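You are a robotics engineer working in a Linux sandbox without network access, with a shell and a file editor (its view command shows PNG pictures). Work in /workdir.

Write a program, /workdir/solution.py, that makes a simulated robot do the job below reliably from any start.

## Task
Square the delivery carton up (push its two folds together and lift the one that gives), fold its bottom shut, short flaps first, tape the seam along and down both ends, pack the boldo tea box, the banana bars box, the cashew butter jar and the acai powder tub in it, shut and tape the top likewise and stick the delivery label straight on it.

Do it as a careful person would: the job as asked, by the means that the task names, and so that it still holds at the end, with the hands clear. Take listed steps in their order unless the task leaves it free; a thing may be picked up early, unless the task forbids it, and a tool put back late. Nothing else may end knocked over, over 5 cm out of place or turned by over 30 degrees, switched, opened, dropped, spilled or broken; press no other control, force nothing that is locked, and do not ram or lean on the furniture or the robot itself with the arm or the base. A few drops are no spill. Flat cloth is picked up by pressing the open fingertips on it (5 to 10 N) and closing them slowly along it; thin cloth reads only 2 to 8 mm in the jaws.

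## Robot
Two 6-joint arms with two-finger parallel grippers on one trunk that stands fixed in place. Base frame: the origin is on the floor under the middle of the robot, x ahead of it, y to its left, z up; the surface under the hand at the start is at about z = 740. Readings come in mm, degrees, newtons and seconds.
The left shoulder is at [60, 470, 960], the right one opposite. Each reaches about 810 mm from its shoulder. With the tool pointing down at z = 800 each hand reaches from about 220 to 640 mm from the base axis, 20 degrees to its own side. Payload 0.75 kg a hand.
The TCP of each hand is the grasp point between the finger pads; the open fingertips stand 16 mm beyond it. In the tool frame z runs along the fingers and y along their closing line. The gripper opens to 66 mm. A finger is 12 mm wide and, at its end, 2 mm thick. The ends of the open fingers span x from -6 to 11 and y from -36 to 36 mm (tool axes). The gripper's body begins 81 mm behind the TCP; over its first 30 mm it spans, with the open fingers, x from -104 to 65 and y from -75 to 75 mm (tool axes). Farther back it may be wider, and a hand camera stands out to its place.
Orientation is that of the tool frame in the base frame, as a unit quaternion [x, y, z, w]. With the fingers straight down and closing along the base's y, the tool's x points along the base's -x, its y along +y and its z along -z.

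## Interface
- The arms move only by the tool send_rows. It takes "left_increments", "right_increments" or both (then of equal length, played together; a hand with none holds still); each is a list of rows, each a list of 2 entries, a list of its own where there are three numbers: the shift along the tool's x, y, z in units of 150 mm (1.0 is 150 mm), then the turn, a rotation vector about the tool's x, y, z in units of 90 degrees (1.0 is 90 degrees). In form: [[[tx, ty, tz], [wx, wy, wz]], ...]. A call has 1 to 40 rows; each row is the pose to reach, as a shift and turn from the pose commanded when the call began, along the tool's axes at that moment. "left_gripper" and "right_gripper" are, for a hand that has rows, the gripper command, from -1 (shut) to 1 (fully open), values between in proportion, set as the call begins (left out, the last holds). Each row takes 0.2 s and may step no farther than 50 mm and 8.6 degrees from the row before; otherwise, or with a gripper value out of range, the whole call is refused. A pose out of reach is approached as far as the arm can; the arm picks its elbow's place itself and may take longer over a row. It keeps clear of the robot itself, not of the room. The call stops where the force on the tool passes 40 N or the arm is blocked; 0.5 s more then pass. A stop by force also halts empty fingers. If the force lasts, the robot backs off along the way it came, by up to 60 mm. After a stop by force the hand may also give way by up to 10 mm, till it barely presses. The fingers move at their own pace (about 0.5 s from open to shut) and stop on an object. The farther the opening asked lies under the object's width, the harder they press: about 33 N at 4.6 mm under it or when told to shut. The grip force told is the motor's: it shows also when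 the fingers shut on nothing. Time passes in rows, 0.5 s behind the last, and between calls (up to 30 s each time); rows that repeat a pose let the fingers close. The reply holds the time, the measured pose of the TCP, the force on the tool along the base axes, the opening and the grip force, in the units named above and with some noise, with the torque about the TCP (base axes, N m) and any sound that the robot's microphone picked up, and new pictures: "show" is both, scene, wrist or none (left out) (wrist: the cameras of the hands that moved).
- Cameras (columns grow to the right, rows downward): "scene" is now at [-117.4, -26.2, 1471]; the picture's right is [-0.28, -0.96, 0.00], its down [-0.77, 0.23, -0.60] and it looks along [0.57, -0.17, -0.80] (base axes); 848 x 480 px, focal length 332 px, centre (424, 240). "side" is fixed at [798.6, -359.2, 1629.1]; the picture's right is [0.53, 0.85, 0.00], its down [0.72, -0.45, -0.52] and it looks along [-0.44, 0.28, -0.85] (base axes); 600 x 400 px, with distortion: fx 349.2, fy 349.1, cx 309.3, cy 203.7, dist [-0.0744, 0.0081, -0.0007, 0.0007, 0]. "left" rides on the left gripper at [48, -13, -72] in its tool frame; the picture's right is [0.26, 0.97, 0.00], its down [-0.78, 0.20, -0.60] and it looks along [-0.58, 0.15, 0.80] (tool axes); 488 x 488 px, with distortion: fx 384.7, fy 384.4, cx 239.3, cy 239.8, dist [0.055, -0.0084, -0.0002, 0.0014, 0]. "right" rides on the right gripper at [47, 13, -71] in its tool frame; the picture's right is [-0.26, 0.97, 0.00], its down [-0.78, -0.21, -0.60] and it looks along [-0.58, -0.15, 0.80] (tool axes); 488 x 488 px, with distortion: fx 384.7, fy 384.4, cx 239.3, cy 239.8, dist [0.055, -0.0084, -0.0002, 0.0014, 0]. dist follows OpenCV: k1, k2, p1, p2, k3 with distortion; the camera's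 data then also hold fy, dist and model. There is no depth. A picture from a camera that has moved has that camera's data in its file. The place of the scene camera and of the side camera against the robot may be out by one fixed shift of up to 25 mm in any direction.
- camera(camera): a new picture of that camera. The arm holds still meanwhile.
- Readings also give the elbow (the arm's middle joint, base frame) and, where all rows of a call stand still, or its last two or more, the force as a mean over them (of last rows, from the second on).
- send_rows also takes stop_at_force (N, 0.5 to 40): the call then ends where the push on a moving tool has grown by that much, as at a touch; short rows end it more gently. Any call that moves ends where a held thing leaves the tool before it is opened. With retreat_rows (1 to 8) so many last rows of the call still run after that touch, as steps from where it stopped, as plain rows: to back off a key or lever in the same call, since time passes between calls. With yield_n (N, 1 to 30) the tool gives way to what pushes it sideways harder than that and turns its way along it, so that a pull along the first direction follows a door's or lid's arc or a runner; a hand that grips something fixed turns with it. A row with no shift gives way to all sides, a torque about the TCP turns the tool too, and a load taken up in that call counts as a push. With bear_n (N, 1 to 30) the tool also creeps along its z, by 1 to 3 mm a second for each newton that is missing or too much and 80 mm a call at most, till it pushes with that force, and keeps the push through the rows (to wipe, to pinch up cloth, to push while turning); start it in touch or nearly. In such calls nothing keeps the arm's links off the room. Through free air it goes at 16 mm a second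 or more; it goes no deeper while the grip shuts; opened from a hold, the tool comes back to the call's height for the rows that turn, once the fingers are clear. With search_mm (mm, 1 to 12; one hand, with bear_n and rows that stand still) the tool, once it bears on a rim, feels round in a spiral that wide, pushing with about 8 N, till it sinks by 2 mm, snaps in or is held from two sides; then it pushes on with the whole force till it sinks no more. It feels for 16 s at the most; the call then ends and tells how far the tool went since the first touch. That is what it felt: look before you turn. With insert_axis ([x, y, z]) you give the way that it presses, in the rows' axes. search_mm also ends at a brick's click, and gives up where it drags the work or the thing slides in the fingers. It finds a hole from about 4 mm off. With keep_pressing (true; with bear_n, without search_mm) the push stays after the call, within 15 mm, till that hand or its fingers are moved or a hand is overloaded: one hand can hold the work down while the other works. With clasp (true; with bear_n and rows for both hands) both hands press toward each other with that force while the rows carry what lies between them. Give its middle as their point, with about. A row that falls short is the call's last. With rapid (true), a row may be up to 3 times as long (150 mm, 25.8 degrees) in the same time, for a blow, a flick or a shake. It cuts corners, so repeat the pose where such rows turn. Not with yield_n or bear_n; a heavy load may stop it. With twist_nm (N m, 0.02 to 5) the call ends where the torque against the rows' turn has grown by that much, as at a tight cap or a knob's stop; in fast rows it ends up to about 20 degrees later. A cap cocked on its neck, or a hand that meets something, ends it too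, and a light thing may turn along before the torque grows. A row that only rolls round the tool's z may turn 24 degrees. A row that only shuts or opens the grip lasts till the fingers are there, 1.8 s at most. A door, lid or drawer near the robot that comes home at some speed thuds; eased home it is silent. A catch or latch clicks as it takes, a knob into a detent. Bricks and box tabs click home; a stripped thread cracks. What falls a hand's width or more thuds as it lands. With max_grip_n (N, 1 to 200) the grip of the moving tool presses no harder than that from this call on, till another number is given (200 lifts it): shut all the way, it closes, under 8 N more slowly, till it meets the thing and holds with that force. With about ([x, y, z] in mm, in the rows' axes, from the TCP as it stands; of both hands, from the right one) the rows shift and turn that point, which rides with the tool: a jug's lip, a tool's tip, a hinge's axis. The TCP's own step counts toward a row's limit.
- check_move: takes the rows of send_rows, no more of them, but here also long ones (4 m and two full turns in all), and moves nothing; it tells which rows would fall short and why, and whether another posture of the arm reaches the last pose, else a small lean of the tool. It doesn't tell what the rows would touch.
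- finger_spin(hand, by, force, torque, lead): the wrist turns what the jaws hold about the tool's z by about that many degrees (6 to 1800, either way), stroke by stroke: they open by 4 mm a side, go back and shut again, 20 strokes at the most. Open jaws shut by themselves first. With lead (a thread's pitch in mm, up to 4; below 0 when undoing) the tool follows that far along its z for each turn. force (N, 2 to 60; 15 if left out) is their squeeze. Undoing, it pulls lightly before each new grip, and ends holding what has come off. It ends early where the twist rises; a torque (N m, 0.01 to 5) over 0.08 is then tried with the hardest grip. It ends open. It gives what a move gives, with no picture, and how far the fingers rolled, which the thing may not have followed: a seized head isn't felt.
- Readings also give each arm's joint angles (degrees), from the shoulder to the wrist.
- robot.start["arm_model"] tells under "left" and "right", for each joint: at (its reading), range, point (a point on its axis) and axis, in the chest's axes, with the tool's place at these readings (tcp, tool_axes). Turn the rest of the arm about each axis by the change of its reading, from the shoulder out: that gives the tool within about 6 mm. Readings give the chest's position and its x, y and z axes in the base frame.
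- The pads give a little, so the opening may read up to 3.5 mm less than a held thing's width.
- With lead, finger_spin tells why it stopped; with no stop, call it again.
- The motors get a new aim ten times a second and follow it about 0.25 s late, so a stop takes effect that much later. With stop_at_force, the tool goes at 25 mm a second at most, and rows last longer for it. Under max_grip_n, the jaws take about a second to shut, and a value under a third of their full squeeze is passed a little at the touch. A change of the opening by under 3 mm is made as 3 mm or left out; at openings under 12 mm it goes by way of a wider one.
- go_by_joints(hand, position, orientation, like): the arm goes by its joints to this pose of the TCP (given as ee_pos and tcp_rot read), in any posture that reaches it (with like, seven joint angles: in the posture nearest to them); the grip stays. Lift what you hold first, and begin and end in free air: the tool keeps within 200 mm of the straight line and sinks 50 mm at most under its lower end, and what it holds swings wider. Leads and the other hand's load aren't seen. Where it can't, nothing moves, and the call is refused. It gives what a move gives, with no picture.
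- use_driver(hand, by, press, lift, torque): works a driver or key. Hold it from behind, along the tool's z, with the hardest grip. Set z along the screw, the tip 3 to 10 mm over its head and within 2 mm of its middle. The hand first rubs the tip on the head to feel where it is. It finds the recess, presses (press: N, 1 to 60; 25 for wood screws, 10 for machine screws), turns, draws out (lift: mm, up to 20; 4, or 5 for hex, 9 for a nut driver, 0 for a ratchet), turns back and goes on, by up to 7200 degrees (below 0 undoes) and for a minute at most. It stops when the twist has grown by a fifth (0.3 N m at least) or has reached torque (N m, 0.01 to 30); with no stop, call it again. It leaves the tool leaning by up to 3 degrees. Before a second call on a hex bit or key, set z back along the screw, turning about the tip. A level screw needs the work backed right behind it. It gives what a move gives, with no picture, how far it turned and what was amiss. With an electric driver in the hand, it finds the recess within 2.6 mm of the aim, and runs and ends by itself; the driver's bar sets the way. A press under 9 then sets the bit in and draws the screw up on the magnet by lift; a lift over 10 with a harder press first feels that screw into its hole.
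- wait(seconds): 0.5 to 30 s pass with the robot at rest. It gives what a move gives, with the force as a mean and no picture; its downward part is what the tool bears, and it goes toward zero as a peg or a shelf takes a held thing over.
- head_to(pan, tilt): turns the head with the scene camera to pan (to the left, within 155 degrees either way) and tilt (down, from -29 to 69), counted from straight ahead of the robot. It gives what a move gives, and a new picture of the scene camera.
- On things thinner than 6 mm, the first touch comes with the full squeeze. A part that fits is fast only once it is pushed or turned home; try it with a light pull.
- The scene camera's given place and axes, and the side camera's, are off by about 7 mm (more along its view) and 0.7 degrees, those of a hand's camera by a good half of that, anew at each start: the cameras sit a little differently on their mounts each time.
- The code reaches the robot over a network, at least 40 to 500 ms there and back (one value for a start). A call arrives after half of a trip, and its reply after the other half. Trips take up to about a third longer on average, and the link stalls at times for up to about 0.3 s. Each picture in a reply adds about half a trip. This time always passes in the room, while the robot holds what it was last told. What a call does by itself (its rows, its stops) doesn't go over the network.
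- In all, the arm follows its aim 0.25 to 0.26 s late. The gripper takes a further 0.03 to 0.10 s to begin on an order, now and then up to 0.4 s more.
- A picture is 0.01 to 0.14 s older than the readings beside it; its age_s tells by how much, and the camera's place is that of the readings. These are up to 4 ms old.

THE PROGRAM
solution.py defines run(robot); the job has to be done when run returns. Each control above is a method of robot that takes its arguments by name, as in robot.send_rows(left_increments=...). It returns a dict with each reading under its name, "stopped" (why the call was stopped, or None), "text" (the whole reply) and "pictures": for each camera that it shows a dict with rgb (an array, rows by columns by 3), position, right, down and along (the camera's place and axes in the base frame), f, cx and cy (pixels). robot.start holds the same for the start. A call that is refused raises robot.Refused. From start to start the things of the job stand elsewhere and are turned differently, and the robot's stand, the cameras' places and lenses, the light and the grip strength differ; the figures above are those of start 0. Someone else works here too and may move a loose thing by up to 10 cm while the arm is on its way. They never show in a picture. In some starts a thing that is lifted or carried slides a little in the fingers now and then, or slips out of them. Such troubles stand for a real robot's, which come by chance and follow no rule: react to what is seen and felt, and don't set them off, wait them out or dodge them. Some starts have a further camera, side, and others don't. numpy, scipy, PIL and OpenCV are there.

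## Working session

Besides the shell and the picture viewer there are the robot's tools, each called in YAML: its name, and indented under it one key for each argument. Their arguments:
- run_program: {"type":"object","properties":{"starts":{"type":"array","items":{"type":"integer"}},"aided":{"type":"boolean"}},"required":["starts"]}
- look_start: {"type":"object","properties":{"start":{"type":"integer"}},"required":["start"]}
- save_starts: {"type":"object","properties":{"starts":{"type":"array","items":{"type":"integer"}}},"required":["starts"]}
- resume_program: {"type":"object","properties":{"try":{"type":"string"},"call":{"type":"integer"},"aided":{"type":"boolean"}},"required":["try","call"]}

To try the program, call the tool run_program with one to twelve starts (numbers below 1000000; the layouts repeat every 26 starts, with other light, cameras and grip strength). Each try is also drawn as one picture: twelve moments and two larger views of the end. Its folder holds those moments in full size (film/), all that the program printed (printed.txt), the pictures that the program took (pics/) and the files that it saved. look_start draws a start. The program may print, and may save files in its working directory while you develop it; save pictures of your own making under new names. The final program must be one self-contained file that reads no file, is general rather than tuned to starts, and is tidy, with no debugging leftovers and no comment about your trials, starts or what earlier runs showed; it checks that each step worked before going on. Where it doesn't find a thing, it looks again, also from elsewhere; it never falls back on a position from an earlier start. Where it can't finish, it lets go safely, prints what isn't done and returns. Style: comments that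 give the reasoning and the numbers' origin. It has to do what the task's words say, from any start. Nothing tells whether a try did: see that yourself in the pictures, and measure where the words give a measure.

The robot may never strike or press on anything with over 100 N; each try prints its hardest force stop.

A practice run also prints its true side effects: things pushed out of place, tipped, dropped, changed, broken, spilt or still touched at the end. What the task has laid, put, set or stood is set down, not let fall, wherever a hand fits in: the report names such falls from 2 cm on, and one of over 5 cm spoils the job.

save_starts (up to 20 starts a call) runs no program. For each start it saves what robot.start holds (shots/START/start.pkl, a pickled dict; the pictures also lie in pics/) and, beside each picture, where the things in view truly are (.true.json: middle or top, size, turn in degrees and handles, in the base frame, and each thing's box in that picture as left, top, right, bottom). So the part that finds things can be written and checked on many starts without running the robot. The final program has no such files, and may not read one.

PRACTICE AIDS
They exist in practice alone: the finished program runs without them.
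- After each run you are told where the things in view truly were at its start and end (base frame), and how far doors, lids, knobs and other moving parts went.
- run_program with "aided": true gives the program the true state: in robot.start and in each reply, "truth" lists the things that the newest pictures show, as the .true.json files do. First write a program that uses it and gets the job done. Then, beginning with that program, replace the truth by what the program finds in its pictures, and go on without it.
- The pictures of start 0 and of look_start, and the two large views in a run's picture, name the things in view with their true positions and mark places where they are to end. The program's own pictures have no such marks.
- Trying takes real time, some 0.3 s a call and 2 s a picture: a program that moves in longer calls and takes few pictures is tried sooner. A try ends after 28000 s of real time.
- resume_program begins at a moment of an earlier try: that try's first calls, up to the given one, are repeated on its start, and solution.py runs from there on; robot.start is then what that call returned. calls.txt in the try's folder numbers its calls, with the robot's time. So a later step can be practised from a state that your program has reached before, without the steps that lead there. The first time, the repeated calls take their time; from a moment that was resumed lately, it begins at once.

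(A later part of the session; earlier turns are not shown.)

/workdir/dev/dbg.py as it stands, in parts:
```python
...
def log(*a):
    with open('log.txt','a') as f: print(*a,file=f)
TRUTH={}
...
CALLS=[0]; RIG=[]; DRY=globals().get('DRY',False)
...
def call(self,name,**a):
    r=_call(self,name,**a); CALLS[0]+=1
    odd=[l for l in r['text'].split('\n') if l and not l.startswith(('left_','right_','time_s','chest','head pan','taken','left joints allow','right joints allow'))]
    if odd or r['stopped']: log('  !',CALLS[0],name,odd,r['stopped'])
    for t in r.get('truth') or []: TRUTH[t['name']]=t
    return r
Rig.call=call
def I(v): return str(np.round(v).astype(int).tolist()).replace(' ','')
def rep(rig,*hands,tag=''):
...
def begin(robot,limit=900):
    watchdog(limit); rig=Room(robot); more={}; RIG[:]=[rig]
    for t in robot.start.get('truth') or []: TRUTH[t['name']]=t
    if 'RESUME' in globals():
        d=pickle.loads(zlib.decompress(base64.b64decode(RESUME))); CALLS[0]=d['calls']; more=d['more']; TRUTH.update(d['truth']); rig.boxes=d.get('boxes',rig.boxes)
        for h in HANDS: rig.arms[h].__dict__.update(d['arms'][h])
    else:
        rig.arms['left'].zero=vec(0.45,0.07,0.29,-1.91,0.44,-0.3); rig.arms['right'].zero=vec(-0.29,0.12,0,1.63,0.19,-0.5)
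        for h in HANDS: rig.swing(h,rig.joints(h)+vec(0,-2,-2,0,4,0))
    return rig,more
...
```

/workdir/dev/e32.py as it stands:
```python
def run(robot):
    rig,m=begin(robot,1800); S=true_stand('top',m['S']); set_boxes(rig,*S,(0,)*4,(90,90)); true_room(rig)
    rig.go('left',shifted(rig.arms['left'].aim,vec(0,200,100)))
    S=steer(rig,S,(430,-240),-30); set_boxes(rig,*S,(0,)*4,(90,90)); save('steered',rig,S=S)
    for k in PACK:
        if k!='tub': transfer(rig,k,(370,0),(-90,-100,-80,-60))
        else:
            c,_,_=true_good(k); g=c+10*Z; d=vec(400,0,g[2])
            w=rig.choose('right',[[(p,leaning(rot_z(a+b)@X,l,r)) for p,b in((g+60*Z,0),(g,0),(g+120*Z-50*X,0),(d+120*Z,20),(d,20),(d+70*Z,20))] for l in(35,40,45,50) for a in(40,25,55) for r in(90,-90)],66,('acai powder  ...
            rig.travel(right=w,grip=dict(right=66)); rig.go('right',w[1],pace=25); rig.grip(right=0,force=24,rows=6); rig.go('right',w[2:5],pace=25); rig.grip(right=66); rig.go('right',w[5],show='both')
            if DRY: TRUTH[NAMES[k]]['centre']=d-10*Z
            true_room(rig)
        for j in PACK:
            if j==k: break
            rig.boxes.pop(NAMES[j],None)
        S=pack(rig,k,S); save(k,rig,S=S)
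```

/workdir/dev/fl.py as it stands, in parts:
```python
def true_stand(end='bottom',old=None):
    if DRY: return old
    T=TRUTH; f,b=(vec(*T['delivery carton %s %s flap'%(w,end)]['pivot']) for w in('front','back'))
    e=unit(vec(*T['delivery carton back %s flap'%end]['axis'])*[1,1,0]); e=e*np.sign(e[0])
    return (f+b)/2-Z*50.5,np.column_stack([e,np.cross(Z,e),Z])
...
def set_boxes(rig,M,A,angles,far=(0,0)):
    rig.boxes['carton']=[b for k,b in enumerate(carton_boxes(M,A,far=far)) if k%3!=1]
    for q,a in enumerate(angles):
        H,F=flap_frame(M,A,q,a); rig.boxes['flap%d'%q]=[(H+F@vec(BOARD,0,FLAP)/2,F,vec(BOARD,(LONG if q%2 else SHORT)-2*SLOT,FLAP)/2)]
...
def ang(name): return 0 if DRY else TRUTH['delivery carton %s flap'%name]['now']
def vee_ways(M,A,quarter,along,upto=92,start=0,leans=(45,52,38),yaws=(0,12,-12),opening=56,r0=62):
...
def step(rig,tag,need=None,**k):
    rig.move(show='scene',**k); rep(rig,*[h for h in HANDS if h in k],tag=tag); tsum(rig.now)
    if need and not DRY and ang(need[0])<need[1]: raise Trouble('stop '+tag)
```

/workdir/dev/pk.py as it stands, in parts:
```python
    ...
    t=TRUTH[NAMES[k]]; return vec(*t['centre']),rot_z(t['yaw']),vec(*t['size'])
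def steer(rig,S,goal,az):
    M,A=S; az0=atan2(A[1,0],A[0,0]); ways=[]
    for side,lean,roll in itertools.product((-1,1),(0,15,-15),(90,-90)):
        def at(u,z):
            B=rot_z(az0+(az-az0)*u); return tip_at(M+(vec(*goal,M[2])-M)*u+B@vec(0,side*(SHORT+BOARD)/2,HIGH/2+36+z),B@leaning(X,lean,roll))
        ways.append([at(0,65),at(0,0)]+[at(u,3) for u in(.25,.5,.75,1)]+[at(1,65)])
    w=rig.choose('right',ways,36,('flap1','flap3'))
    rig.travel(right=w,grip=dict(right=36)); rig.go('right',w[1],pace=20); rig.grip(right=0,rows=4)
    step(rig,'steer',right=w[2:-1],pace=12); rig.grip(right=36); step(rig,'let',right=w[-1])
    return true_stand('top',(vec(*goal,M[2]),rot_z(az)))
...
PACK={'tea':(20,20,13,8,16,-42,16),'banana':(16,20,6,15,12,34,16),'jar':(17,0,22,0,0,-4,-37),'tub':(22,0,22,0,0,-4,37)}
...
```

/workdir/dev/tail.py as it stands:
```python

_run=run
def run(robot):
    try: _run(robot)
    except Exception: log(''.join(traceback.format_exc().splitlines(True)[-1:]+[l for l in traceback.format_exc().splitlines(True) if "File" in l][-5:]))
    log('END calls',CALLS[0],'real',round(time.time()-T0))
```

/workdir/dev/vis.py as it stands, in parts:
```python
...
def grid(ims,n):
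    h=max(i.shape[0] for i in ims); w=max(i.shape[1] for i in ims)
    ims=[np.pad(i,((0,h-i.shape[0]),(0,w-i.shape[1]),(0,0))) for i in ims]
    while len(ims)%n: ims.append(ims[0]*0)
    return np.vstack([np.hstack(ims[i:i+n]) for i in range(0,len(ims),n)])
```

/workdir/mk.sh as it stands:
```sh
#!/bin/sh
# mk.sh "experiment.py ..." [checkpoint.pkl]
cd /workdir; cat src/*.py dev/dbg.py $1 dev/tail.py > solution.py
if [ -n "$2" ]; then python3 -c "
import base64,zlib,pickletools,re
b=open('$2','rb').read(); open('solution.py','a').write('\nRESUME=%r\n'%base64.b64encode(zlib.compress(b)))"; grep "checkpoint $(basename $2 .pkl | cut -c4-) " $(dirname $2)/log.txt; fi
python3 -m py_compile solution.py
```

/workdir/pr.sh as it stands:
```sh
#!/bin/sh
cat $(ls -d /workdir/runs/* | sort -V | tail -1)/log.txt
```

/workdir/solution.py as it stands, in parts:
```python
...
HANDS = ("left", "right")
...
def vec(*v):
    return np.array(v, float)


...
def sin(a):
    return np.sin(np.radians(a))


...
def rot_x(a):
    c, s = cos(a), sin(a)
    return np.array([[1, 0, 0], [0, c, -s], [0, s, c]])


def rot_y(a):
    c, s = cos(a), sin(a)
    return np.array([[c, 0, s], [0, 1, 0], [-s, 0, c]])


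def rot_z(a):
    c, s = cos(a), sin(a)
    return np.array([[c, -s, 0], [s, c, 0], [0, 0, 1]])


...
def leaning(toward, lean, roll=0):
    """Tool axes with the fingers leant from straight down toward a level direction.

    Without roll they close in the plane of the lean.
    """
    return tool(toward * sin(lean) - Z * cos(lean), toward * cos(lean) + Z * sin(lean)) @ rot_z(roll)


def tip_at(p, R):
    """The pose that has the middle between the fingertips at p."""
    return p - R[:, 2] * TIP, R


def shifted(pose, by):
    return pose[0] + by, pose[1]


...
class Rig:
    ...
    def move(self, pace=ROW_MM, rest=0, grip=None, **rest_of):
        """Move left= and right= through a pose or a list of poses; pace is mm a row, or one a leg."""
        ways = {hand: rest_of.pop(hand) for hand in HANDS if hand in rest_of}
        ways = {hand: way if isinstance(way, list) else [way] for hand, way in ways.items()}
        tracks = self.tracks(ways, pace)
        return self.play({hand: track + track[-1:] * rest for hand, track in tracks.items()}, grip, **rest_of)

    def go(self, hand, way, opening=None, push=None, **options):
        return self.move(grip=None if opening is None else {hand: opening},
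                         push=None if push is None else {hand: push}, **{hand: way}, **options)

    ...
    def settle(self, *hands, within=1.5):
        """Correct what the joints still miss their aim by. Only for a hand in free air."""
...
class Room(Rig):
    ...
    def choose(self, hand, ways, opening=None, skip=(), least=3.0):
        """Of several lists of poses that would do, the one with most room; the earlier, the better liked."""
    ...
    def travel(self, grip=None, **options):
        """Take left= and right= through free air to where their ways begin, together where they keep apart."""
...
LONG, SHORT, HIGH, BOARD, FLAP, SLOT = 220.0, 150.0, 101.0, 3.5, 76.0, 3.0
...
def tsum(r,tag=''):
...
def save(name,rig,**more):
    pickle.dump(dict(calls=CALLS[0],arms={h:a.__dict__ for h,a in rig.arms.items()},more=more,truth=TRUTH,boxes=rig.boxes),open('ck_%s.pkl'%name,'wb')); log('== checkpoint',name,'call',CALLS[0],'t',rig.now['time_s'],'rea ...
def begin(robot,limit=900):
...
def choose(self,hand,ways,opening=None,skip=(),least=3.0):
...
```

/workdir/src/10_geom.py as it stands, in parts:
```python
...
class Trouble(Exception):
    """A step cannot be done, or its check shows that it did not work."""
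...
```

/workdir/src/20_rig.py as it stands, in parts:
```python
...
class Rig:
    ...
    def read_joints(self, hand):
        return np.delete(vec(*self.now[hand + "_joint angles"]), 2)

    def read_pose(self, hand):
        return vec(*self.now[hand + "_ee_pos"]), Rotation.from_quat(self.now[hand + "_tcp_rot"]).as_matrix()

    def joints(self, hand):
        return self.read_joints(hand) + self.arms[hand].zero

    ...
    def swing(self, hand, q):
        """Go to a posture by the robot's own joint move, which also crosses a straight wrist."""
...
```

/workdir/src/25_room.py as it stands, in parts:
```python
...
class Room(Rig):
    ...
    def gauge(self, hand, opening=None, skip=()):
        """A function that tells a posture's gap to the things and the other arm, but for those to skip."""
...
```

```bash
cd /workdir
cat > dev/f3.py <<'E'
def astride(M,A,s,lean,yaw,tilt,flip,o=66):
    """s=1: near flap + left long flap; s=-1: far flap + right long flap"""
    B=A@rot_z(90-90*s); O=M+Z*HIGH/2
    def hand(roll=0,tilt=tilt): return rot_x(-tilt)@leaning(rot_z(-yaw)@X,lean,90)@rot_z(roll)
    def line(R): return R[:,1]*np.sign(R[1,1])
    def pose(mid,R): return tip_at(O+B@mid,B@R@rot_z(flip))
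    def short(a,r,off=0,out=6,roll=0,tilt=tilt):
        R=hand(roll,tilt); c=line(R); p=vec(-LONG/2,0,-BOARD)+rot_y(a)@vec(-BOARD-4-off,0,r); p[1]=SHORT/2+BOARD+out-c[1]*o
        return pose(p+c*o/2,R)
    def long(a,r,along,off=0,roll=0,o=o,tilt=tilt):
        R=hand(roll,tilt); return pose(vec(along,SHORT/2,0)+rot_x(a)@vec(0,BOARD+off,r)-line(R)*o/2,R)
    return short,long
def short_way(short): return [short(0,56,25),short(0,56,8)]+[short(a,r) for a,r in((0,56),(15,56),(30,56),(48,54),(65,52),(80,50),(92,48))]
def shut(rig,S,end):
    M,A=S; e,n=A[:,0],A[:,1]; far=(90,90) if end=='top' else(0,0); set_boxes(rig,*S,(0,)*4,far); skip=('flap0','flap1','flap2','flap3','carton'); ways=[]
    for lean,yaw,flip in itertools.product((48,55),(15,25),(0,180)):
        short,long=astride(M,A,1,lean,yaw,0,flip)
        ways.append(short_way(short)+[short(92,46,roll=45),long(20,38,-12,4,45),long(45,46,-15,4,42),long(65,50,-30,4,30),long(82,52,-45,4,15),
          long(60,52,-50,4,15),long(25,40,-60,4,10),short(92,38,out=8),short(100,38,out=3,tilt=9),long(0,54,-70,4)]+[long(a,54,-70,1+3*sin(a),o=50) for a in(30,45,60,75,90)])
    L=rig.choose('left',ways,66,skip+('right',)); ways=[]
    for tilt,lean,flip in itertools.product((4,9),(0,6),(0,180)):
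        short,long=astride(M,A,-1,lean,12,tilt,flip); ways.append(short_way(short)+[short(92,48,out=1),short(70,52),short(50,56),shifted(short(45,60),50*Z)])
    R=rig.choose('right',ways,66,skip+('left',))
    rig.travel(left=L,right=R,grip=dict(left=66,right=66)); rig.move(left=L[1],right=R[1],pace=20); rig.settle(*HANDS)
    step(rig,'a',('left '+end,10),left=L[2:5],right=R[2:5],pace=10,push=dict(left=8*e,right=-8*e))
    step(rig,'b',('left '+end,75),left=L[5:9],right=R[5:9],pace=10,push=dict(left=-8*Z,right=-8*Z))
    step(rig,'c',left=L[9],right=R[9],pace=10,push=dict(left=-8*Z,right=-8*Z))
    step(rig,'d',left=L[10],right=R[9],pace=10,push=dict(left=-8*Z-8*n,right=-8*Z+6*n))
    step(rig,'e',left=L[11],right=R[9],pace=10,push=dict(left=-8*Z-8*n,right=-8*Z+6*n))
    step(rig,'f',left=L[12:14],right=[R[9]]*2,pace=10,push=dict(left=-12*Z,right=-8*Z))
    step(rig,'g',left=L[14:18],right=R[10:13]+R[-1:],pace=15)
    S=true_stand(end,S); set_boxes(rig,*S,(85,40,85,0),far)
    R=rig.choose('right',vee_ways(*S,3,-72,90,r0=62,opening=52),52,('flap3','flap2','flap0','carton','left'))
    rig.travel(right=R,grip=dict(right=52))
    step(rig,'h',right=R[1:4],left=[L[17]]*3,pace=10,push=dict(right=10*n,left=-7*n))
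    step(rig,'i',right=R[4:6],left=[L[17]]*2,pace=10,push=dict(right=5*n-8*Z,left=-3*n))
    step(rig,'j',right=R[6:],left=[L[17]]*2,pace=10,push=dict(right=-14*Z))
    rig.go('left',L[18],pace=20)
    step(rig,'k',left=L[19:21],right=[R[-1]]*2,pace=10,grip=dict(left=50),push=dict(left=-6*n,right=4*n-14*Z))
    step(rig,'l',left=L[21:],right=[R[-1]]*3,pace=10,push=dict(left=-16*Z,right=-10*Z))
    rig.go('right',shifted(R[-1],-60*R[-1][1][:,2]),show='scene'); tsum(rig.now); S=true_stand(end,S); set_boxes(rig,*S,(90,)*4,far)
    return S
E
sed -i 's/def steer(rig,S,goal,az):/def steer(rig,S,goal,az,r=36):/; s/HIGH\/2+36+z/HIGH\/2+r+z/; s/at(0,65),at(0,0)\]/at(0,100-r),at(0,0)]/; s/\[at(1,65)\]/[at(1,100-r)]/' dev/pk.py
cat > dev/e33.py <<'E'
def run(robot):
    rig,m=begin(robot,1800); S=m['S']
    S=steer(rig,S,(440,-140),-30,10); set_boxes(rig,*S,(0,)*4,(90,90)); save('back',rig,S=S)
    S=shut(rig,S,'top'); save('shut',rig,S=S)
E
./mk.sh "dev/fl.py dev/pk.py dev/f3.py dev/e33.py" runs/061_start0/ck_tub.pkl && time ./dry.py | tail -18 | cut -c1-150
python3 - <<'E'
G={'DRY':True}; exec(open('/workdir/solution.py').read(),G); globals().update(G)
short,long=astride(vec(0,0,-HIGH/2),np.eye(3),1,48,15,0,0)
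for p,R in [short(0,56),short(92,48),short(92,46,roll=45),long(20,38,-12,4,45),long(45,46,-15,4,42),long(65,50,-30,4,30),long(82,52,-45,4,15),long(60,52,-50,4,15),long(25,40,-60,4,10),short(92,38,out=8),short(100,38,out=3,tilt=9)]:
    print(p+R@vec(0,33,16),p+R@vec(0,-33,16))
E
```

```text
== checkpoint tub call 204 t 448.8 real 438
  chose right [0] of 12 gap 13 [  26.    5.  104.   -0.   71. -124.]
== checkpoint back call 210 t 12.8 real 0
  chose left [4] of 8 gap 43 [ 66.  24. 106.  81. -17. 111.]
  chose right [1] of 8 gap 41 [  24.   33.   70.    2.   73. -115.]
  chose right [8] of 18 gap 64 [ 25.  -1. 145.  98.  35. -43.]
== checkpoint shut call 230 t 54.4 real 1
END calls 230 real 1

[-117.5   20.7   52.5] [-100.4   84.5   52.5]
[-61.8  20.7   2.3] [-44.7  84.5   2.3]
[-63.8  47.5   2.4] [-21.5  84.5  37.1]
[-54.2  32.1   3.6] [-12.   69.1  38.3]
[-56.2   8.    5. ] [-15.   47.8  37.8]
[-66.1 -16.6   3.4] [-30.   32.9  27.9]
[-72.5 -34.1   2. ] [-45.   24.5  14.7]
[-77.5 -24.9  19.8] [-50.   33.7  32.5]
[-84.2   4.1  30.9] [-60.   64.9  39.4]
[-71.8  22.7   2.7] [-54.7  86.5   2.7]
[-71.3  18.5  -2.7] [-54.2  81.5 -12.7]
real	0m2.242s
user	0m1.838s
sys	0m0.176s
```

```bash
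cd /workdir && python3 - <<'E'
s=open('dev/fl.py').read()
s=s.replace("""    if need and not DRY and""","""    if DRY: log('   apart',tag,round(rig.gauge('left',None,[n for n in rig.boxes if n!='platform'])(rig.arms['left'].q)),rig.arms['left'].q.round())
    if need and not DRY and""")
open('dev/fl.py','w').write(s)
E
./mk.sh "dev/fl.py dev/pk.py dev/f3.py dev/e33.py" runs/061_start0/ck_tub.pkl && time ./dry.py | tail -18 | cut -c1-150
```

```text
== checkpoint tub call 204 t 448.8 real 438
  chose left [4] of 8 gap 43 [ 66.  24. 106.  81. -17. 111.]
  chose right [1] of 8 gap 41 [  24.   33.   70.    2.   73. -115.]
   apart a 81 [ 62.  31.  94.  96. -14.  94.]
   apart b 83 [ 60.  40.  88.  82. -13. 107.]
   apart c 75 [ 58.  38.  87.  93. -11.  49.]
   apart d 55 [ 59.  41.  81. 106. -12.  37.]
   apart e 41 [ 62.  43.  78. 111. -15.  36.]
   apart f 48 [ 66.  44.  79. 104. -18.  73.]
   apart g 81 [ 59.  40.  93.  36. -12. 159.]
  chose right [8] of 18 gap 64 [ 25.  -1. 145.  98.  35. -43.]
   apart h 70 [ 59.  40.  93.  36. -12. 159.]
   apart i 63 [ 59.  40.  93.  36. -12. 159.]
   apart j 62 [ 59.  40.  93.  36. -12. 159.]
   apart k 52 [ 65.  35.  87. 104. -17.  87.]
   apart l 19 [ 67.  41.  84.  96. -18.  97.]
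== checkpoint shut call 230 t 54.4 real 1
END calls 230 real 1

real	0m1.730s
user	0m1.862s
sys	0m0.050s
```

resume_program:
  try: "061_start0"
  call: 204
  aided: true

```text
start 0: the program ran to its end; ended at 459 s after 7 calls; force stops 0; side effects: none; picture: runs/062_start0/film.png
truly, at the start (base frame, mm): boldo tea box middle [259.0, 185.0, 770.0], turned 67.0 degrees; delivery carton inside top [339.0, -188.0, 818.0], turned -92.0 degrees; banana bars box middle [415.0, 50.0, 761.0], turned -15.0 degrees; cashew butter jar middle [389.0, 217.0, 773.0], turned 52.0 degrees; acai powder tub middle [558.0, -55.0, 777.0], turned 93.0 degrees; delivery label middle [535.0, 95.0, 815.0], turned -87.0 degrees; label feeder middle [561.0, 96.0, 777.0], turned -87.0 degrees; delivery carton back wall middle [379.0, -339.0, 751.0], turned to 178.0 degrees (shut 90.0, open 0.0); delivery carton back top flap middle [467.0, -342.0, 751.0], turned to 0.0 degrees (shut 90.0, open 0.0); delivery carton back bottom flap middle [290.0, -336.0, 751.0], turned to 0.0 degrees (shut 90.0, open 0.0); delivery carton left bottom flap middle [300.0, -152.0, 748.0], turned to 0.0 degrees (shut 90.0, open 0.0); delivery carton left wall middle [385.0, -154.0, 748.0], turned to 2.0 degrees (shut 90.0, open 0.0); delivery carton front top flap middle [472.0, -193.0, 742.0], turned to 0.0 degrees (shut 90.0, open 0.0); delivery carton front bottom flap middle [295.0, -187.0, 742.0], turned to 0.0 degrees (shut 90.0, open 0.0); delivery carton left top flap middle [470.0, -157.0, 748.0], turned to 0.0 degrees (shut 90.0, open 0.0); leaflet middle [736.0, -259.0, 873.0], turned -87.0 degrees
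truly, at the end (base frame, mm): delivery carton middle [475.0, -83.0, 792.0], turned -30.0 degrees; boldo tea box middle [385.0, -99.0, 777.0], turned 54.0 degrees; delivery carton inside top [436.0, -149.0, 748.0], turned -30.0 degrees; banana bars box middle [429.0, 297.0, 761.0], turned -15.0 degrees; cashew butter jar middle [389.0, 217.0, 773.0], turned 52.0 degrees; acai powder tub middle [446.0, -124.0, 781.0], turned 130.0 degrees; delivery label middle [535.0, 95.0, 815.0], turned -87.0 degrees; delivery carton back top flap middle [397.0, -215.0, 881.0], turned to 0.1 degrees (shut 90.0, open 0.0); delivery carton left top flap middle [339.0, -93.0, 877.0], turned to -0.0 degrees (shut 90.0, open 0.0); delivery carton right top flap middle [532.0, -206.0, 877.0], turned to 0.0 degrees (shut 90.0, open 0.0); delivery carton back wall middle [397.0, -215.0, 792.0], turned to 89.9 degrees (shut 90.0, open 0.0); delivery carton front top flap middle [475.0, -83.0, 881.0], turned to -0.6 degrees (shut 90.0, open 0.0); delivery carton left wall middle [339.0, -93.0, 792.0], turned to 90.1 degrees (shut 90.0, open 0.0); delivery carton right wall middle [532.0, -206.0, 792.0], turned to 90.1 degrees (shut 90.0, open 0.0); delivery carton back bottom flap middle [416.0, -182.0, 742.0], turned to 90.2 degrees (shut 90.0, open 0.0); delivery carton left bottom flap middle [372.0, -112.0, 746.0], turned to 89.9 degrees (shut 90.0, open 0.0)
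truly, parts that move: delivery carton back wall turns from 90 (shut) to 0 (open) degrees: 178 at the start, 89.9 to 178 on the way, 89.9 at the end; delivery carton back top flap turns from 90 (shut) to 0 (open) degrees: 0 at the start, 0 to 0.6 on the way, 0.1 at the end; delivery carton back bottom flap turns from 90 (shut) to 0 (open) degrees: 0 at the start, 0 to 90.2 on the way, 90.2 at the end; delivery carton left bottom flap turns from 90 (shut) to 0 (open) degrees: 0 at the start, 0 to 90 on the way, 89.9 at the end; delivery carton left wall turns from 90 (shut) to 0 (open) degrees: 2 at the start, 2 to 90.1 on the way, 90.1 at the end; delivery carton front top flap turns from 90 (shut) to 0 (open) degrees: 0 at the start, -0.7 to 0.2 on the way, -0.6 at the end; delivery carton front bottom flap turns from 90 (shut) to 0 (open) degrees: 0 at the start, 0 to 90.3 on the way, 90.2 at the end; delivery carton left top flap turns from 90 (shut) to 0 (open) degrees: 0 at the start, 0 to 0 on the way, -0 at the end
```

```bash
cd /workdir && ./pr.sh | sed 's/ C\[.*W=/ W=/; s/ B:[^ ]*//' | cut -c1-170
```

```text
  steer R #208 t454 miss [-5,-5,-8] F [-10,-8,0] o 2.4
  TRUE  in[436, -150, 750] y-30 W=90 T:l0,r0,f0,b0 
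  let R #210 t457 miss [-5,-3,-9] F [1,0,-5] o 36.4
  TRUE  in[436, -149, 748] y-30 W=90 T:l0,r0,f0,b0 
== checkpoint back call 210 t 457.3 real 365
  ! 211 send_rows ['left hand out of reach, approached as far as the arm can: row 4 (row 4: joint 5 at its end (1 is at the shoulder); short by 28.0 mm and 5.0 degrees)']
<run_path>.Trouble: a move was stopped: a row fell short
  File "solution.py", line 825, in shut
  File "solution.py", line 532, in travel
  File "solution.py", line 535, in travel
  File "solution.py", line 309, in play
  File "solution.py", line 279, in lose_track

END calls 211 real 369
```

```bash
cd /workdir && ls runs/062_start0 runs/061_start0; sed -n '140,152p' runs/061_start0/calls.txt | cut -c1-200;  head -30 runs/061_start0/calls.txt | cut -c1-200; cat runs/062_start0/calls.txt | tail -8 | cut -c1-200; cat runs/062_start0/printed.txt | tail -5
```

```text
runs/061_start0:
calls.txt
ck_banana.pkl
ck_jar.pkl
ck_steered.pkl
ck_tea.pkl
ck_tub.pkl
film
film.png
log.txt
pics
printed.txt
solution.py

runs/062_start0:
calls.txt
ck_back.pkl
film
film.png
log.txt
pics
printed.txt
solution.py
140 321.6 s send_rows
141 323.6 s send_rows
142 324.4 s send_rows
143 326.0 s send_rows
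144 327.7 s send_rows
145 330.2 s send_rows
146 330.4 s camera
147 334.3 s send_rows
148 335.5 s go_by_joints
149 339.9 s send_rows
150 341.3 s send_rows
151 343.8 s send_rows
152 349.8 s send_rows
1 0.9 s go_by_joints
2 1.8 s go_by_joints
3 3.7 s send_rows
4 5.0 s send_rows
5 7.6 s send_rows
6 11.6 s send_rows
7 13.1 s send_rows
8 14.5 s send_rows
9 17.3 s send_rows
10 18.5 s send_rows
11 20.9 s send_rows
12 22.4 s send_rows
13 24.4 s send_rows
14 25.6 s send_rows
15 29.7 s send_rows
16 31.9 s send_rows
17 33.6 s send_rows
18 38.1 s send_rows
19 39.3 s go_by_joints
20 41.7 s send_rows
21 45.4 s send_rows
22 47.0 s send_rows
23 49.7 s send_rows
24 51.6 s send_rows
25 53.8 s send_rows
26 55.0 s send_rows
27 57.2 s send_rows
28 60.1 s send_rows
29 70.8 s wait
30 73.9 s send_rows
204 444.4 s camera
205 447.9 s send_rows
206 449.5 s send_rows
207 451.1 s send_rows
208 454.2 s send_rows
209 456.1 s send_rows
210 457.3 s send_rows
211 459.3 s send_rows
```

View /workdir/runs/062_start0/film.png

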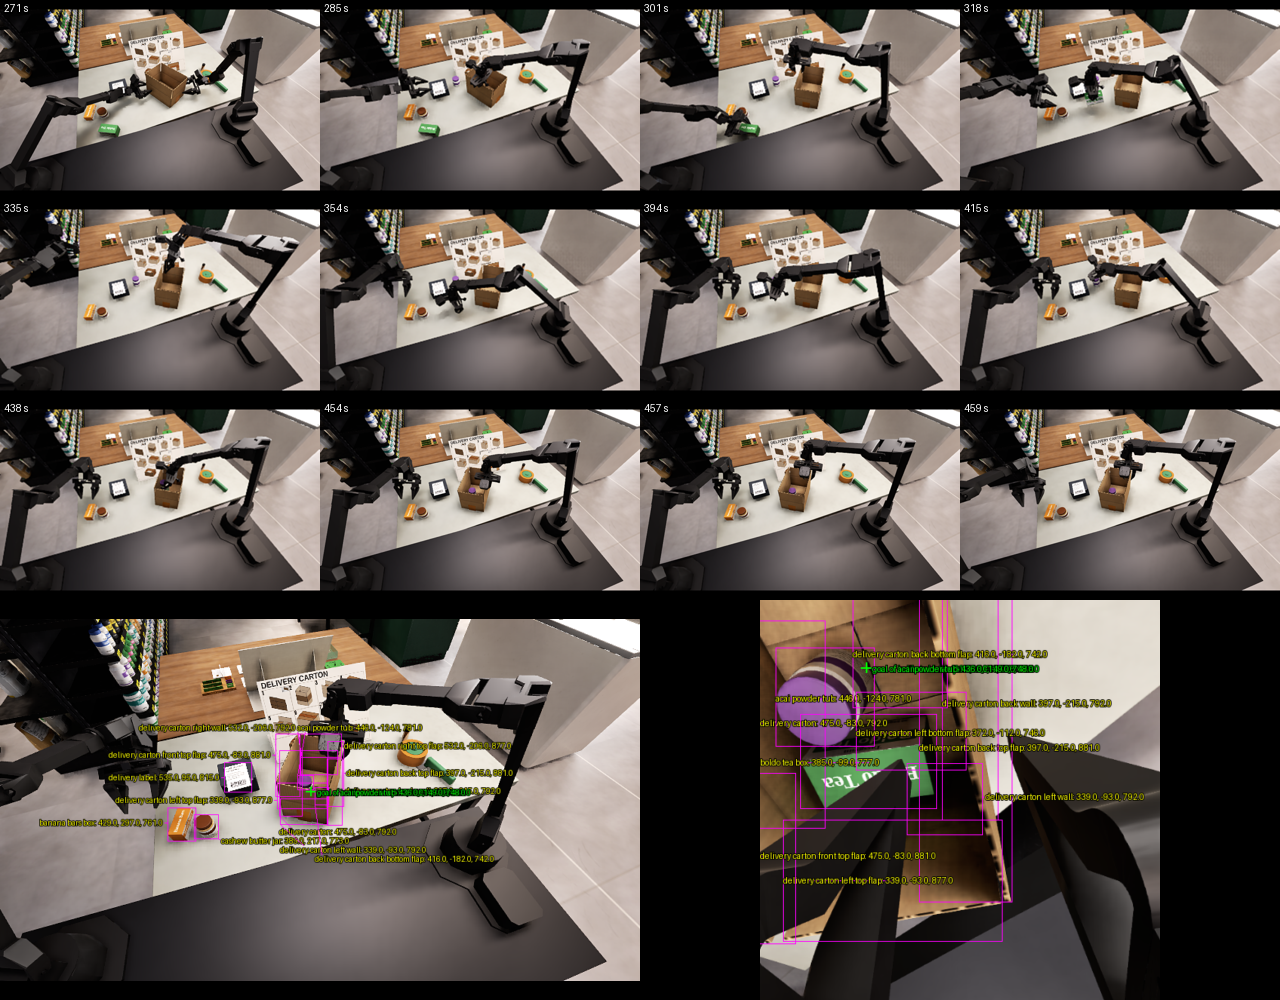

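```bash
cd /workdir && paste <(sed -n '118,156p' runs/061_start0/calls.txt) <(sed -n '118,156p' runs/062_start0/calls.txt)
```

```text
118 272.5 s send_rows	118 272.5 s send_rows
119 274.2 s send_rows	119 274.2 s send_rows
120 277.9 s send_rows	120 277.9 s send_rows
121 279.1 s go_by_joints	121 279.1 s go_by_joints
122 282.4 s send_rows	122 282.4 s send_rows
123 283.8 s send_rows	123 283.8 s send_rows
124 285.5 s send_rows	124 285.5 s send_rows
125 288.5 s send_rows	125 288.5 s send_rows
126 291.2 s send_rows	126 291.2 s send_rows
127 292.3 s send_rows	127 292.3 s send_rows
128 295.2 s send_rows	128 295.2 s send_rows
129 296.1 s send_rows	129 296.1 s send_rows
130 296.9 s send_rows	130 296.9 s send_rows
131 298.3 s send_rows	131 298.3 s send_rows
132 300.8 s send_rows	132 300.8 s send_rows
133 305.0 s send_rows	133 305.0 s send_rows
134 306.2 s send_rows	134 306.2 s send_rows
135 308.4 s send_rows	135 308.4 s send_rows
136 312.8 s send_rows	136 312.8 s send_rows
137 314.0 s send_rows	137 314.0 s send_rows
138 316.4 s send_rows	138 316.4 s send_rows
139 318.1 s send_rows	139 318.1 s send_rows
140 321.6 s send_rows	140 321.6 s send_rows
141 323.6 s send_rows	141 323.6 s send_rows
142 324.4 s send_rows	142 324.4 s send_rows
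143 326.0 s send_rows	143 326.0 s send_rows
144 327.7 s send_rows	144 327.7 s send_rows
145 330.2 s send_rows	145 330.2 s send_rows
146 330.4 s camera	146 330.4 s camera
147 334.3 s send_rows	147 334.3 s send_rows
148 335.5 s go_by_joints	148 335.5 s go_by_joints
149 339.9 s send_rows	149 339.9 s send_rows
150 341.3 s send_rows	150 341.3 s send_rows
151 343.8 s send_rows	151 343.8 s send_rows
152 349.8 s send_rows	152 346.0 s send_rows
153 351.2 s send_rows	153 347.6 s send_rows
154 353.3 s send_rows	154 348.6 s send_rows
155 355.4 s send_rows	155 350.9 s send_rows
156 356.3 s send_rows	156 351.9 s send_rows
```

```bash
cd /workdir && python3 - <<'E'
s=open('dev/dbg.py').read()
s=s.replace("""rig.arms[h].__dict__.update(d['arms'][h])
""","""rig.arms[h].__dict__.update(d['arms'][h])
        for h in HANDS:
            if not DRY and np.abs(rig.joints(h)-rig.arms[h].q).max()>6: log('RESYNC',h); rig.arms[h].q=None; rig.swing(h,rig.joints(h)+vec(0,-2,0,0,0,0))
""")
open('dev/dbg.py','w').write(s)
E
./mk.sh "dev/fl.py dev/pk.py dev/f3.py dev/e33.py" runs/061_start0/ck_tub.pkl
```

```text
== checkpoint tub call 204 t 448.8 real 438
```

resume_program:
  try: "061_start0"
  call: 204
  aided: true

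```text
start 0: the program ran to its end; ended at 500 s after 25 calls; force stops 0; side effects: ord carton is still touched; ord carton left top is still touched; ord carton back top is still touched; ord carton front top is still touched; picture: runs/063_start0/film.png
truly, at the start (base frame, mm): boldo tea box middle [259.0, 185.0, 770.0], turned 67.0 degrees; delivery carton inside top [339.0, -188.0, 818.0], turned -92.0 degrees; banana bars box middle [415.0, 50.0, 761.0], turned -15.0 degrees; cashew butter jar middle [389.0, 217.0, 773.0], turned 52.0 degrees; acai powder tub middle [558.0, -55.0, 777.0], turned 93.0 degrees; delivery label middle [535.0, 95.0, 815.0], turned -87.0 degrees; label feeder middle [561.0, 96.0, 777.0], turned -87.0 degrees; delivery carton back wall middle [379.0, -339.0, 751.0], turned to 178.0 degrees (shut 90.0, open 0.0); delivery carton back top flap middle [467.0, -342.0, 751.0], turned to 0.0 degrees (shut 90.0, open 0.0); delivery carton back bottom flap middle [290.0, -336.0, 751.0], turned to 0.0 degrees (shut 90.0, open 0.0); delivery carton left bottom flap middle [300.0, -152.0, 748.0], turned to 0.0 degrees (shut 90.0, open 0.0); delivery carton left wall middle [385.0, -154.0, 748.0], turned to 2.0 degrees (shut 90.0, open 0.0); delivery carton front top flap middle [472.0, -193.0, 742.0], turned to 0.0 degrees (shut 90.0, open 0.0); delivery carton front bottom flap middle [295.0, -187.0, 742.0], turned to 0.0 degrees (shut 90.0, open 0.0); delivery carton left top flap middle [470.0, -157.0, 748.0], turned to 0.0 degrees (shut 90.0, open 0.0); leaflet middle [736.0, -259.0, 873.0], turned -87.0 degrees
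truly, at the end (base frame, mm): delivery carton middle [448.0, -110.0, 792.0], turned -35.0 degrees; boldo tea box middle [355.0, -119.0, 777.0], turned 49.0 degrees; delivery carton inside top [404.0, -173.0, 748.0], turned -35.0 degrees; banana bars box middle [429.0, 297.0, 761.0], turned -15.0 degrees; cashew butter jar middle [389.0, 217.0, 773.0], turned 52.0 degrees; acai powder tub middle [415.0, -149.0, 781.0], turned 124.0 degrees; delivery label middle [535.0, 95.0, 815.0], turned -87.0 degrees; delivery carton back top flap middle [360.0, -234.0, 881.0], turned to 3.2 degrees (shut 90.0, open 0.0); delivery carton left top flap middle [343.0, -131.0, 839.0], turned to 90.9 degrees (shut 90.0, open 0.0); delivery carton front top flap middle [446.0, -113.0, 881.0], turned to 5.3 degrees (shut 90.0, open 0.0); delivery carton left wall middle [312.0, -108.0, 792.0], turned to 90.1 degrees (shut 90.0, open 0.0); delivery carton back wall middle [359.0, -235.0, 792.0], turned to 89.9 degrees (shut 90.0, open 0.0); delivery carton left bottom flap middle [343.0, -131.0, 745.0], turned to 89.8 degrees (shut 90.0, open 0.0); delivery carton front bottom flap middle [426.0, -141.0, 742.0], turned to 90.1 degrees (shut 90.0, open 0.0); delivery carton right top flap middle [467.0, -218.0, 856.0], turned to 63.0 degrees (shut 90.0, open 0.0); delivery carton back bottom flap middle [381.0, -204.0, 742.0], turned to 90.1 degrees (shut 90.0, open 0.0)
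truly, parts that move: delivery carton back wall turns from 90 (shut) to 0 (open) degrees: 178 at the start, 89.8 to 178 on the way, 89.9 at the end; delivery carton back top flap turns from 90 (shut) to 0 (open) degrees: 0 at the start, 0 to 6.3 on the way, 3.2 at the end; delivery carton back bottom flap turns from 90 (shut) to 0 (open) degrees: 0 at the start, 0 to 90.2 on the way, 90.1 at the end; delivery carton left bottom flap turns from 90 (shut) to 0 (open) degrees: 0 at the start, 0 to 89.9 on the way, 89.8 at the end; delivery carton left wall turns from 90 (shut) to 0 (open) degrees: 2 at the start, 2 to 90.2 on the way, 90.1 at the end; delivery carton front top flap turns from 90 (shut) to 0 (open) degrees: 0 at the start, -0.7 to 22.4 on the way, 5.3 at the end; delivery carton front bottom flap turns from 90 (shut) to 0 (open) degrees: 0 at the start, 0 to 90.2 on the way, 90.1 at the end; delivery carton left top flap turns from 90 (shut) to 0 (open) degrees: 0 at the start, 0 to 91.4 on the way, 90.9 at the end
```

```bash
cd /workdir && ./pr.sh | sed 's/ C\[.*W=/ W=/; s/ B:[^ ]*//' | cut -c1-170
```

```text
RESYNC left
  steer R #209 t455 miss [-5,-5,-8] F [-8,-7,-1] o 2.4
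  TRUE  in[434, -149, 749] y-30 W=90 T:l0,r0,f0,b0 
  let R #211 t458 miss [-5,-4,-9] F [1,0,-6] o 36.4
  TRUE  in[435, -149, 748] y-30 W=90 T:l0,r0,f0,b0 
== checkpoint back call 211 t 458.2 real 36
  a L #215 t470 miss [0,0,3] F [-6,10,4] o 66.0
  a R #215 t470 miss [0,-4,0] F [16,4,0] o 66.0
  TRUE  in[433, -150, 748] y-31 W=90 T:l27,r21,f0,b0 
  b L #216 t472 miss [-2,1,-4] F [-3,5,8] o 66.0
  b R #216 t472 miss [4,-10,-3] F [2,-2,9] o 65.8
  TRUE  in[425, -149, 748] y-34 W=90 T:l90,r85,f0,b0 
  c L #217 t474 miss [-1,1,-3] F [1,-1,-3] o 65.9
  c R #217 t474 miss [2,-13,-4] F [-6,-8,5] o 65.7
  TRUE  in[427, -148, 748] y-35 W=90 T:l90,r87,f1,b0 
  d L #218 t475 miss [1,2,-2] F [-5,18,12] o 66.0
  d R #218 t475 miss [6,-13,-4] F [-4,-9,5] o 66.0
  TRUE  in[432, -152, 748] y-36 W=90 T:l90,r87,f15,b0 
  e L #219 t477 miss [15,12,-4] F [-2,18,10] o 66.0
  e R #219 t477 miss [6,-14,-4] F [-4,-8,8] o 66.0
  TRUE  in[433, -152, 748] y-36 W=90 T:l91,r87,f22,b0 
  f L #220 t478 miss [42,24,4] F [11,-5,11] o 66.0
  f R #220 t478 miss [4,-12,-4] F [-5,-8,6] o 66.0
  TRUE  in[430, -151, 748] y-36 W=90 T:l85,r88,f22,b0 
  g L #221 t482 miss [0,0,2] F [0,-1,6] o 66.0
  g R #221 t482 miss [-2,-1,-4] F [1,0,-6] o 66.0
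  TRUE  W=90 T:l89,r63,f5,b0 
  h L #223 t490 miss [-1,-1,2] F [0,6,6] o 66.0
  h R #223 t490 miss [-5,1,-5] F [-10,-10,5] o 51.6
  TRUE  in[422, -140, 748] y-30 W=90 T:l89,r63,f5,b6 
  i L #224 t491 miss [5,3,1] F [1,1,6] o 66.0
  i R #224 t491 miss [-7,-3,-11] F [-2,-2,5] o 51.9
  TRUE  in[424, -135, 748] y-33 W=90 T:l90,r63,f5,b2 
  j L #225 t492 miss [5,3,1] F [2,0,4] o 66.0
  j R #225 t492 miss [-9,-6,-14] F [2,-1,4] o 52.0
  TRUE  in[424, -136, 748] y-33 W=90 T:l90,r63,f5,b1 
  k L #227 t496 miss [33,17,10] F [1,18,8] o 51.5
  k R #227 t496 miss [-9,-7,-15] F [-5,-7,6] o 51.5
  TRUE  in[425, -150, 748] y-39 W=90 T:l58,r63,f5,b1 
  l L #228 t498 miss [52,33,-3] F [3,12,14] o 51.7
  l R #228 t498 miss [-10,-7,-16] F [-2,-4,4] o 51.7
  TRUE  W=90 T:l85,r63,f5,b1 
  TRUE  in[404, -173, 748] y-35 W=90 T:l90,r63,f5,b3 
== checkpoint shut call 229 t 499.4 real 161
END calls 229 real 161
```

```bash
cd /workdir && ls runs/063_start0/pics | grep png | tr '\n' ' '; python3 - <<'E'
import glob,cv2,sys
sys.path.insert(0,'dev'); from vis import grid
fs=sorted(glob.glob('runs/063_start0/pics/*scene.png'))[2:8]
cv2.imwrite('v/a.png',grid([cv2.resize(cv2.imread(f)[130:280,330:490],None,fx=3.2,fy=3.2,interpolation=cv2.INTER_CUBIC) for f in fs],3))
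E
```

```text
263_right.png 268_scene.png 270_scene.png 274_scene.png 275_scene.png 276_scene.png 277_scene.png 278_scene.png 279_scene.png 280_scene.png 282_scene.png 283_scene.png 284_scene.png 286_scene.png 287_scene.png 288_scene.png 
```

View /workdir/v/a.png

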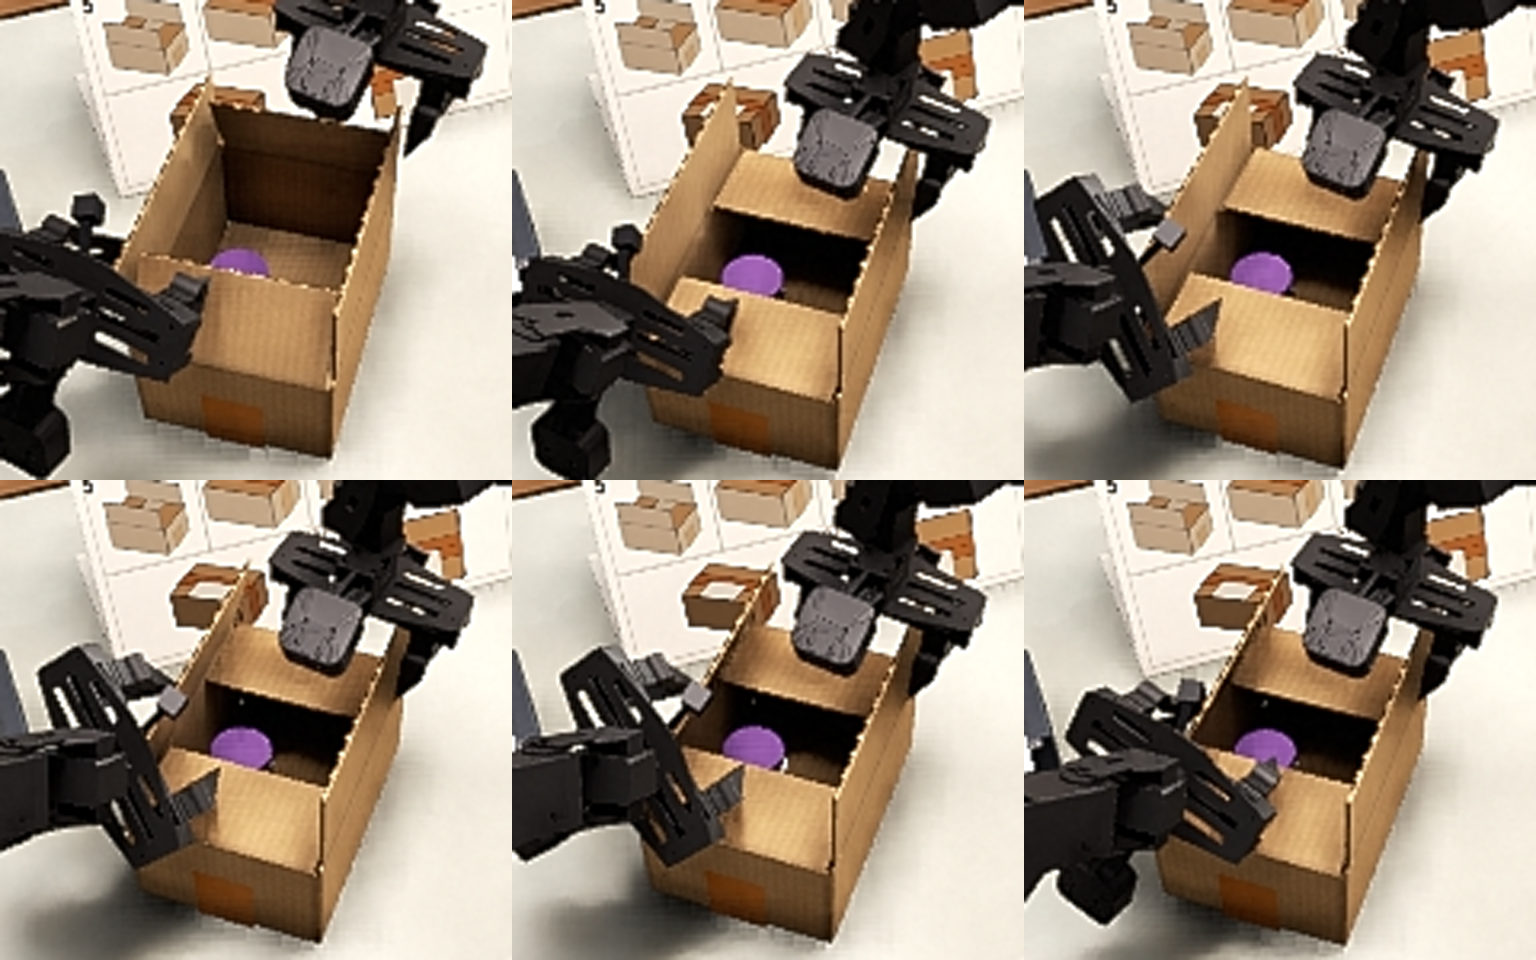

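```bash
cd /workdir && python3 - <<'E'
s=open('dev/dbg.py').read()
s=s.replace("""    for t in r.get('truth') or []: TRUTH[t['name']]=t
    return r""","""    for t in r.get('truth') or []: TRUTH[t['name']]=t
    if not DRY and 'time_s' in r:
        with open('joints.pkl','ab') as f: pickle.dump({h:dict(vars(self.arms[h]),read=self.read_pose(h),rq=self.read_joints(h),F=r[h+'_ft_force'],M=r[h+'_moment'],moved=h+'_increments' in a,call=CALLS[0]) for h in HANDS},f)
    return r""")
open('dev/dbg.py','w').write(s)
s=open('dev/f3.py').read()
s=s.replace("short_way(short)+[short(92,48,out=1),","short_way(short)+[short(98,48,out=1),")
s=s.replace("""    step(rig,'f',""","""    for f in(13,18,23,28):
        if ang('front '+end)>40: break
        step(rig,'e%d'%f,left=L[11],right=R[9],pace=10,push=dict(left=-8*Z-f*n,right=-8*Z+f*n))
    if ang('front '+end)<40 and not DRY: raise Trouble('no')
    step(rig,'f',""")
open('dev/f3.py','w').write(s)
E
./mk.sh "dev/fl.py dev/pk.py dev/f3.py dev/e33.py" runs/061_start0/ck_tub.pkl
```

```text
== checkpoint tub call 204 t 448.8 real 438
```

resume_program:
  try: "061_start0"
  call: 204
  aided: true

```text
start 0: the program ran to its end; ended at 481 s after 19 calls; force stops 0; side effects: ord carton left top is still touched; ord carton front top is still touched; ord carton right top is still touched; picture: runs/064_start0/film.png
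truly, at the start (base frame, mm): boldo tea box middle [259.0, 185.0, 770.0], turned 67.0 degrees; delivery carton inside top [339.0, -188.0, 818.0], turned -92.0 degrees; banana bars box middle [415.0, 50.0, 761.0], turned -15.0 degrees; cashew butter jar middle [389.0, 217.0, 773.0], turned 52.0 degrees; acai powder tub middle [558.0, -55.0, 777.0], turned 93.0 degrees; delivery label middle [535.0, 95.0, 815.0], turned -87.0 degrees; label feeder middle [561.0, 96.0, 777.0], turned -87.0 degrees; delivery carton back wall middle [379.0, -339.0, 751.0], turned to 178.0 degrees (shut 90.0, open 0.0); delivery carton back top flap middle [467.0, -342.0, 751.0], turned to 0.0 degrees (shut 90.0, open 0.0); delivery carton back bottom flap middle [290.0, -336.0, 751.0], turned to 0.0 degrees (shut 90.0, open 0.0); delivery carton left bottom flap middle [300.0, -152.0, 748.0], turned to 0.0 degrees (shut 90.0, open 0.0); delivery carton left wall middle [385.0, -154.0, 748.0], turned to 2.0 degrees (shut 90.0, open 0.0); delivery carton front top flap middle [472.0, -193.0, 742.0], turned to 0.0 degrees (shut 90.0, open 0.0); delivery carton front bottom flap middle [295.0, -187.0, 742.0], turned to 0.0 degrees (shut 90.0, open 0.0); delivery carton left top flap middle [470.0, -157.0, 748.0], turned to 0.0 degrees (shut 90.0, open 0.0); leaflet middle [736.0, -259.0, 873.0], turned -87.0 degrees
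truly, at the end (base frame, mm): delivery carton middle [478.0, -101.0, 792.0], turned -37.0 degrees; boldo tea box middle [383.0, -106.0, 777.0], turned 45.0 degrees; delivery carton inside top [432.0, -162.0, 748.0], turned -37.0 degrees; banana bars box middle [429.0, 297.0, 761.0], turned -15.0 degrees; cashew butter jar middle [389.0, 217.0, 773.0], turned 52.0 degrees; acai powder tub middle [443.0, -137.0, 781.0], turned 122.0 degrees; delivery label middle [535.0, 95.0, 815.0], turned -87.0 degrees; delivery carton front top flap middle [477.0, -102.0, 881.0], turned to 1.8 degrees (shut 90.0, open 0.0); delivery carton right top flap middle [509.0, -220.0, 875.0], turned to 18.1 degrees (shut 90.0, open 0.0); delivery carton left top flap middle [369.0, -117.0, 838.0], turned to 92.4 degrees (shut 90.0, open 0.0); delivery carton right wall middle [518.0, -228.0, 792.0], turned to 92.2 degrees (shut 90.0, open 0.0); delivery carton left wall middle [340.0, -93.0, 792.0], turned to 92.2 degrees (shut 90.0, open 0.0); delivery carton back top flap middle [381.0, -220.0, 881.0], turned to 0.7 degrees (shut 90.0, open 0.0); delivery carton right bottom flap middle [489.0, -203.0, 746.0], turned to 89.9 degrees (shut 90.0, open 0.0); delivery carton back wall middle [381.0, -220.0, 792.0], turned to 87.8 degrees (shut 90.0, open 0.0); delivery carton front bottom flap middle [455.0, -131.0, 742.0], turned to 90.2 degrees (shut 90.0, open 0.0)
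truly, parts that move: delivery carton back wall turns from 90 (shut) to 0 (open) degrees: 178 at the start, 87.8 to 178 on the way, 87.8 at the end; delivery carton back top flap turns from 90 (shut) to 0 (open) degrees: 0 at the start, 0 to 0.7 on the way, 0.7 at the end; delivery carton back bottom flap turns from 90 (shut) to 0 (open) degrees: 0 at the start, 0 to 90.2 on the way, 90.2 at the end; delivery carton left bottom flap turns from 90 (shut) to 0 (open) degrees: 0 at the start, 0 to 89.9 on the way, 89.9 at the end; delivery carton left wall turns from 90 (shut) to 0 (open) degrees: 2 at the start, 2 to 92.2 on the way, 92.2 at the end; delivery carton front top flap turns from 90 (shut) to 0 (open) degrees: 0 at the start, -0.7 to 2.6 on the way, 1.8 at the end; delivery carton front bottom flap turns from 90 (shut) to 0 (open) degrees: 0 at the start, 0 to 90.2 on the way, 90.2 at the end; delivery carton left top flap turns from 90 (shut) to 0 (open) degrees: 0 at the start, 0 to 96.5 on the way, 92.4 at the end
```

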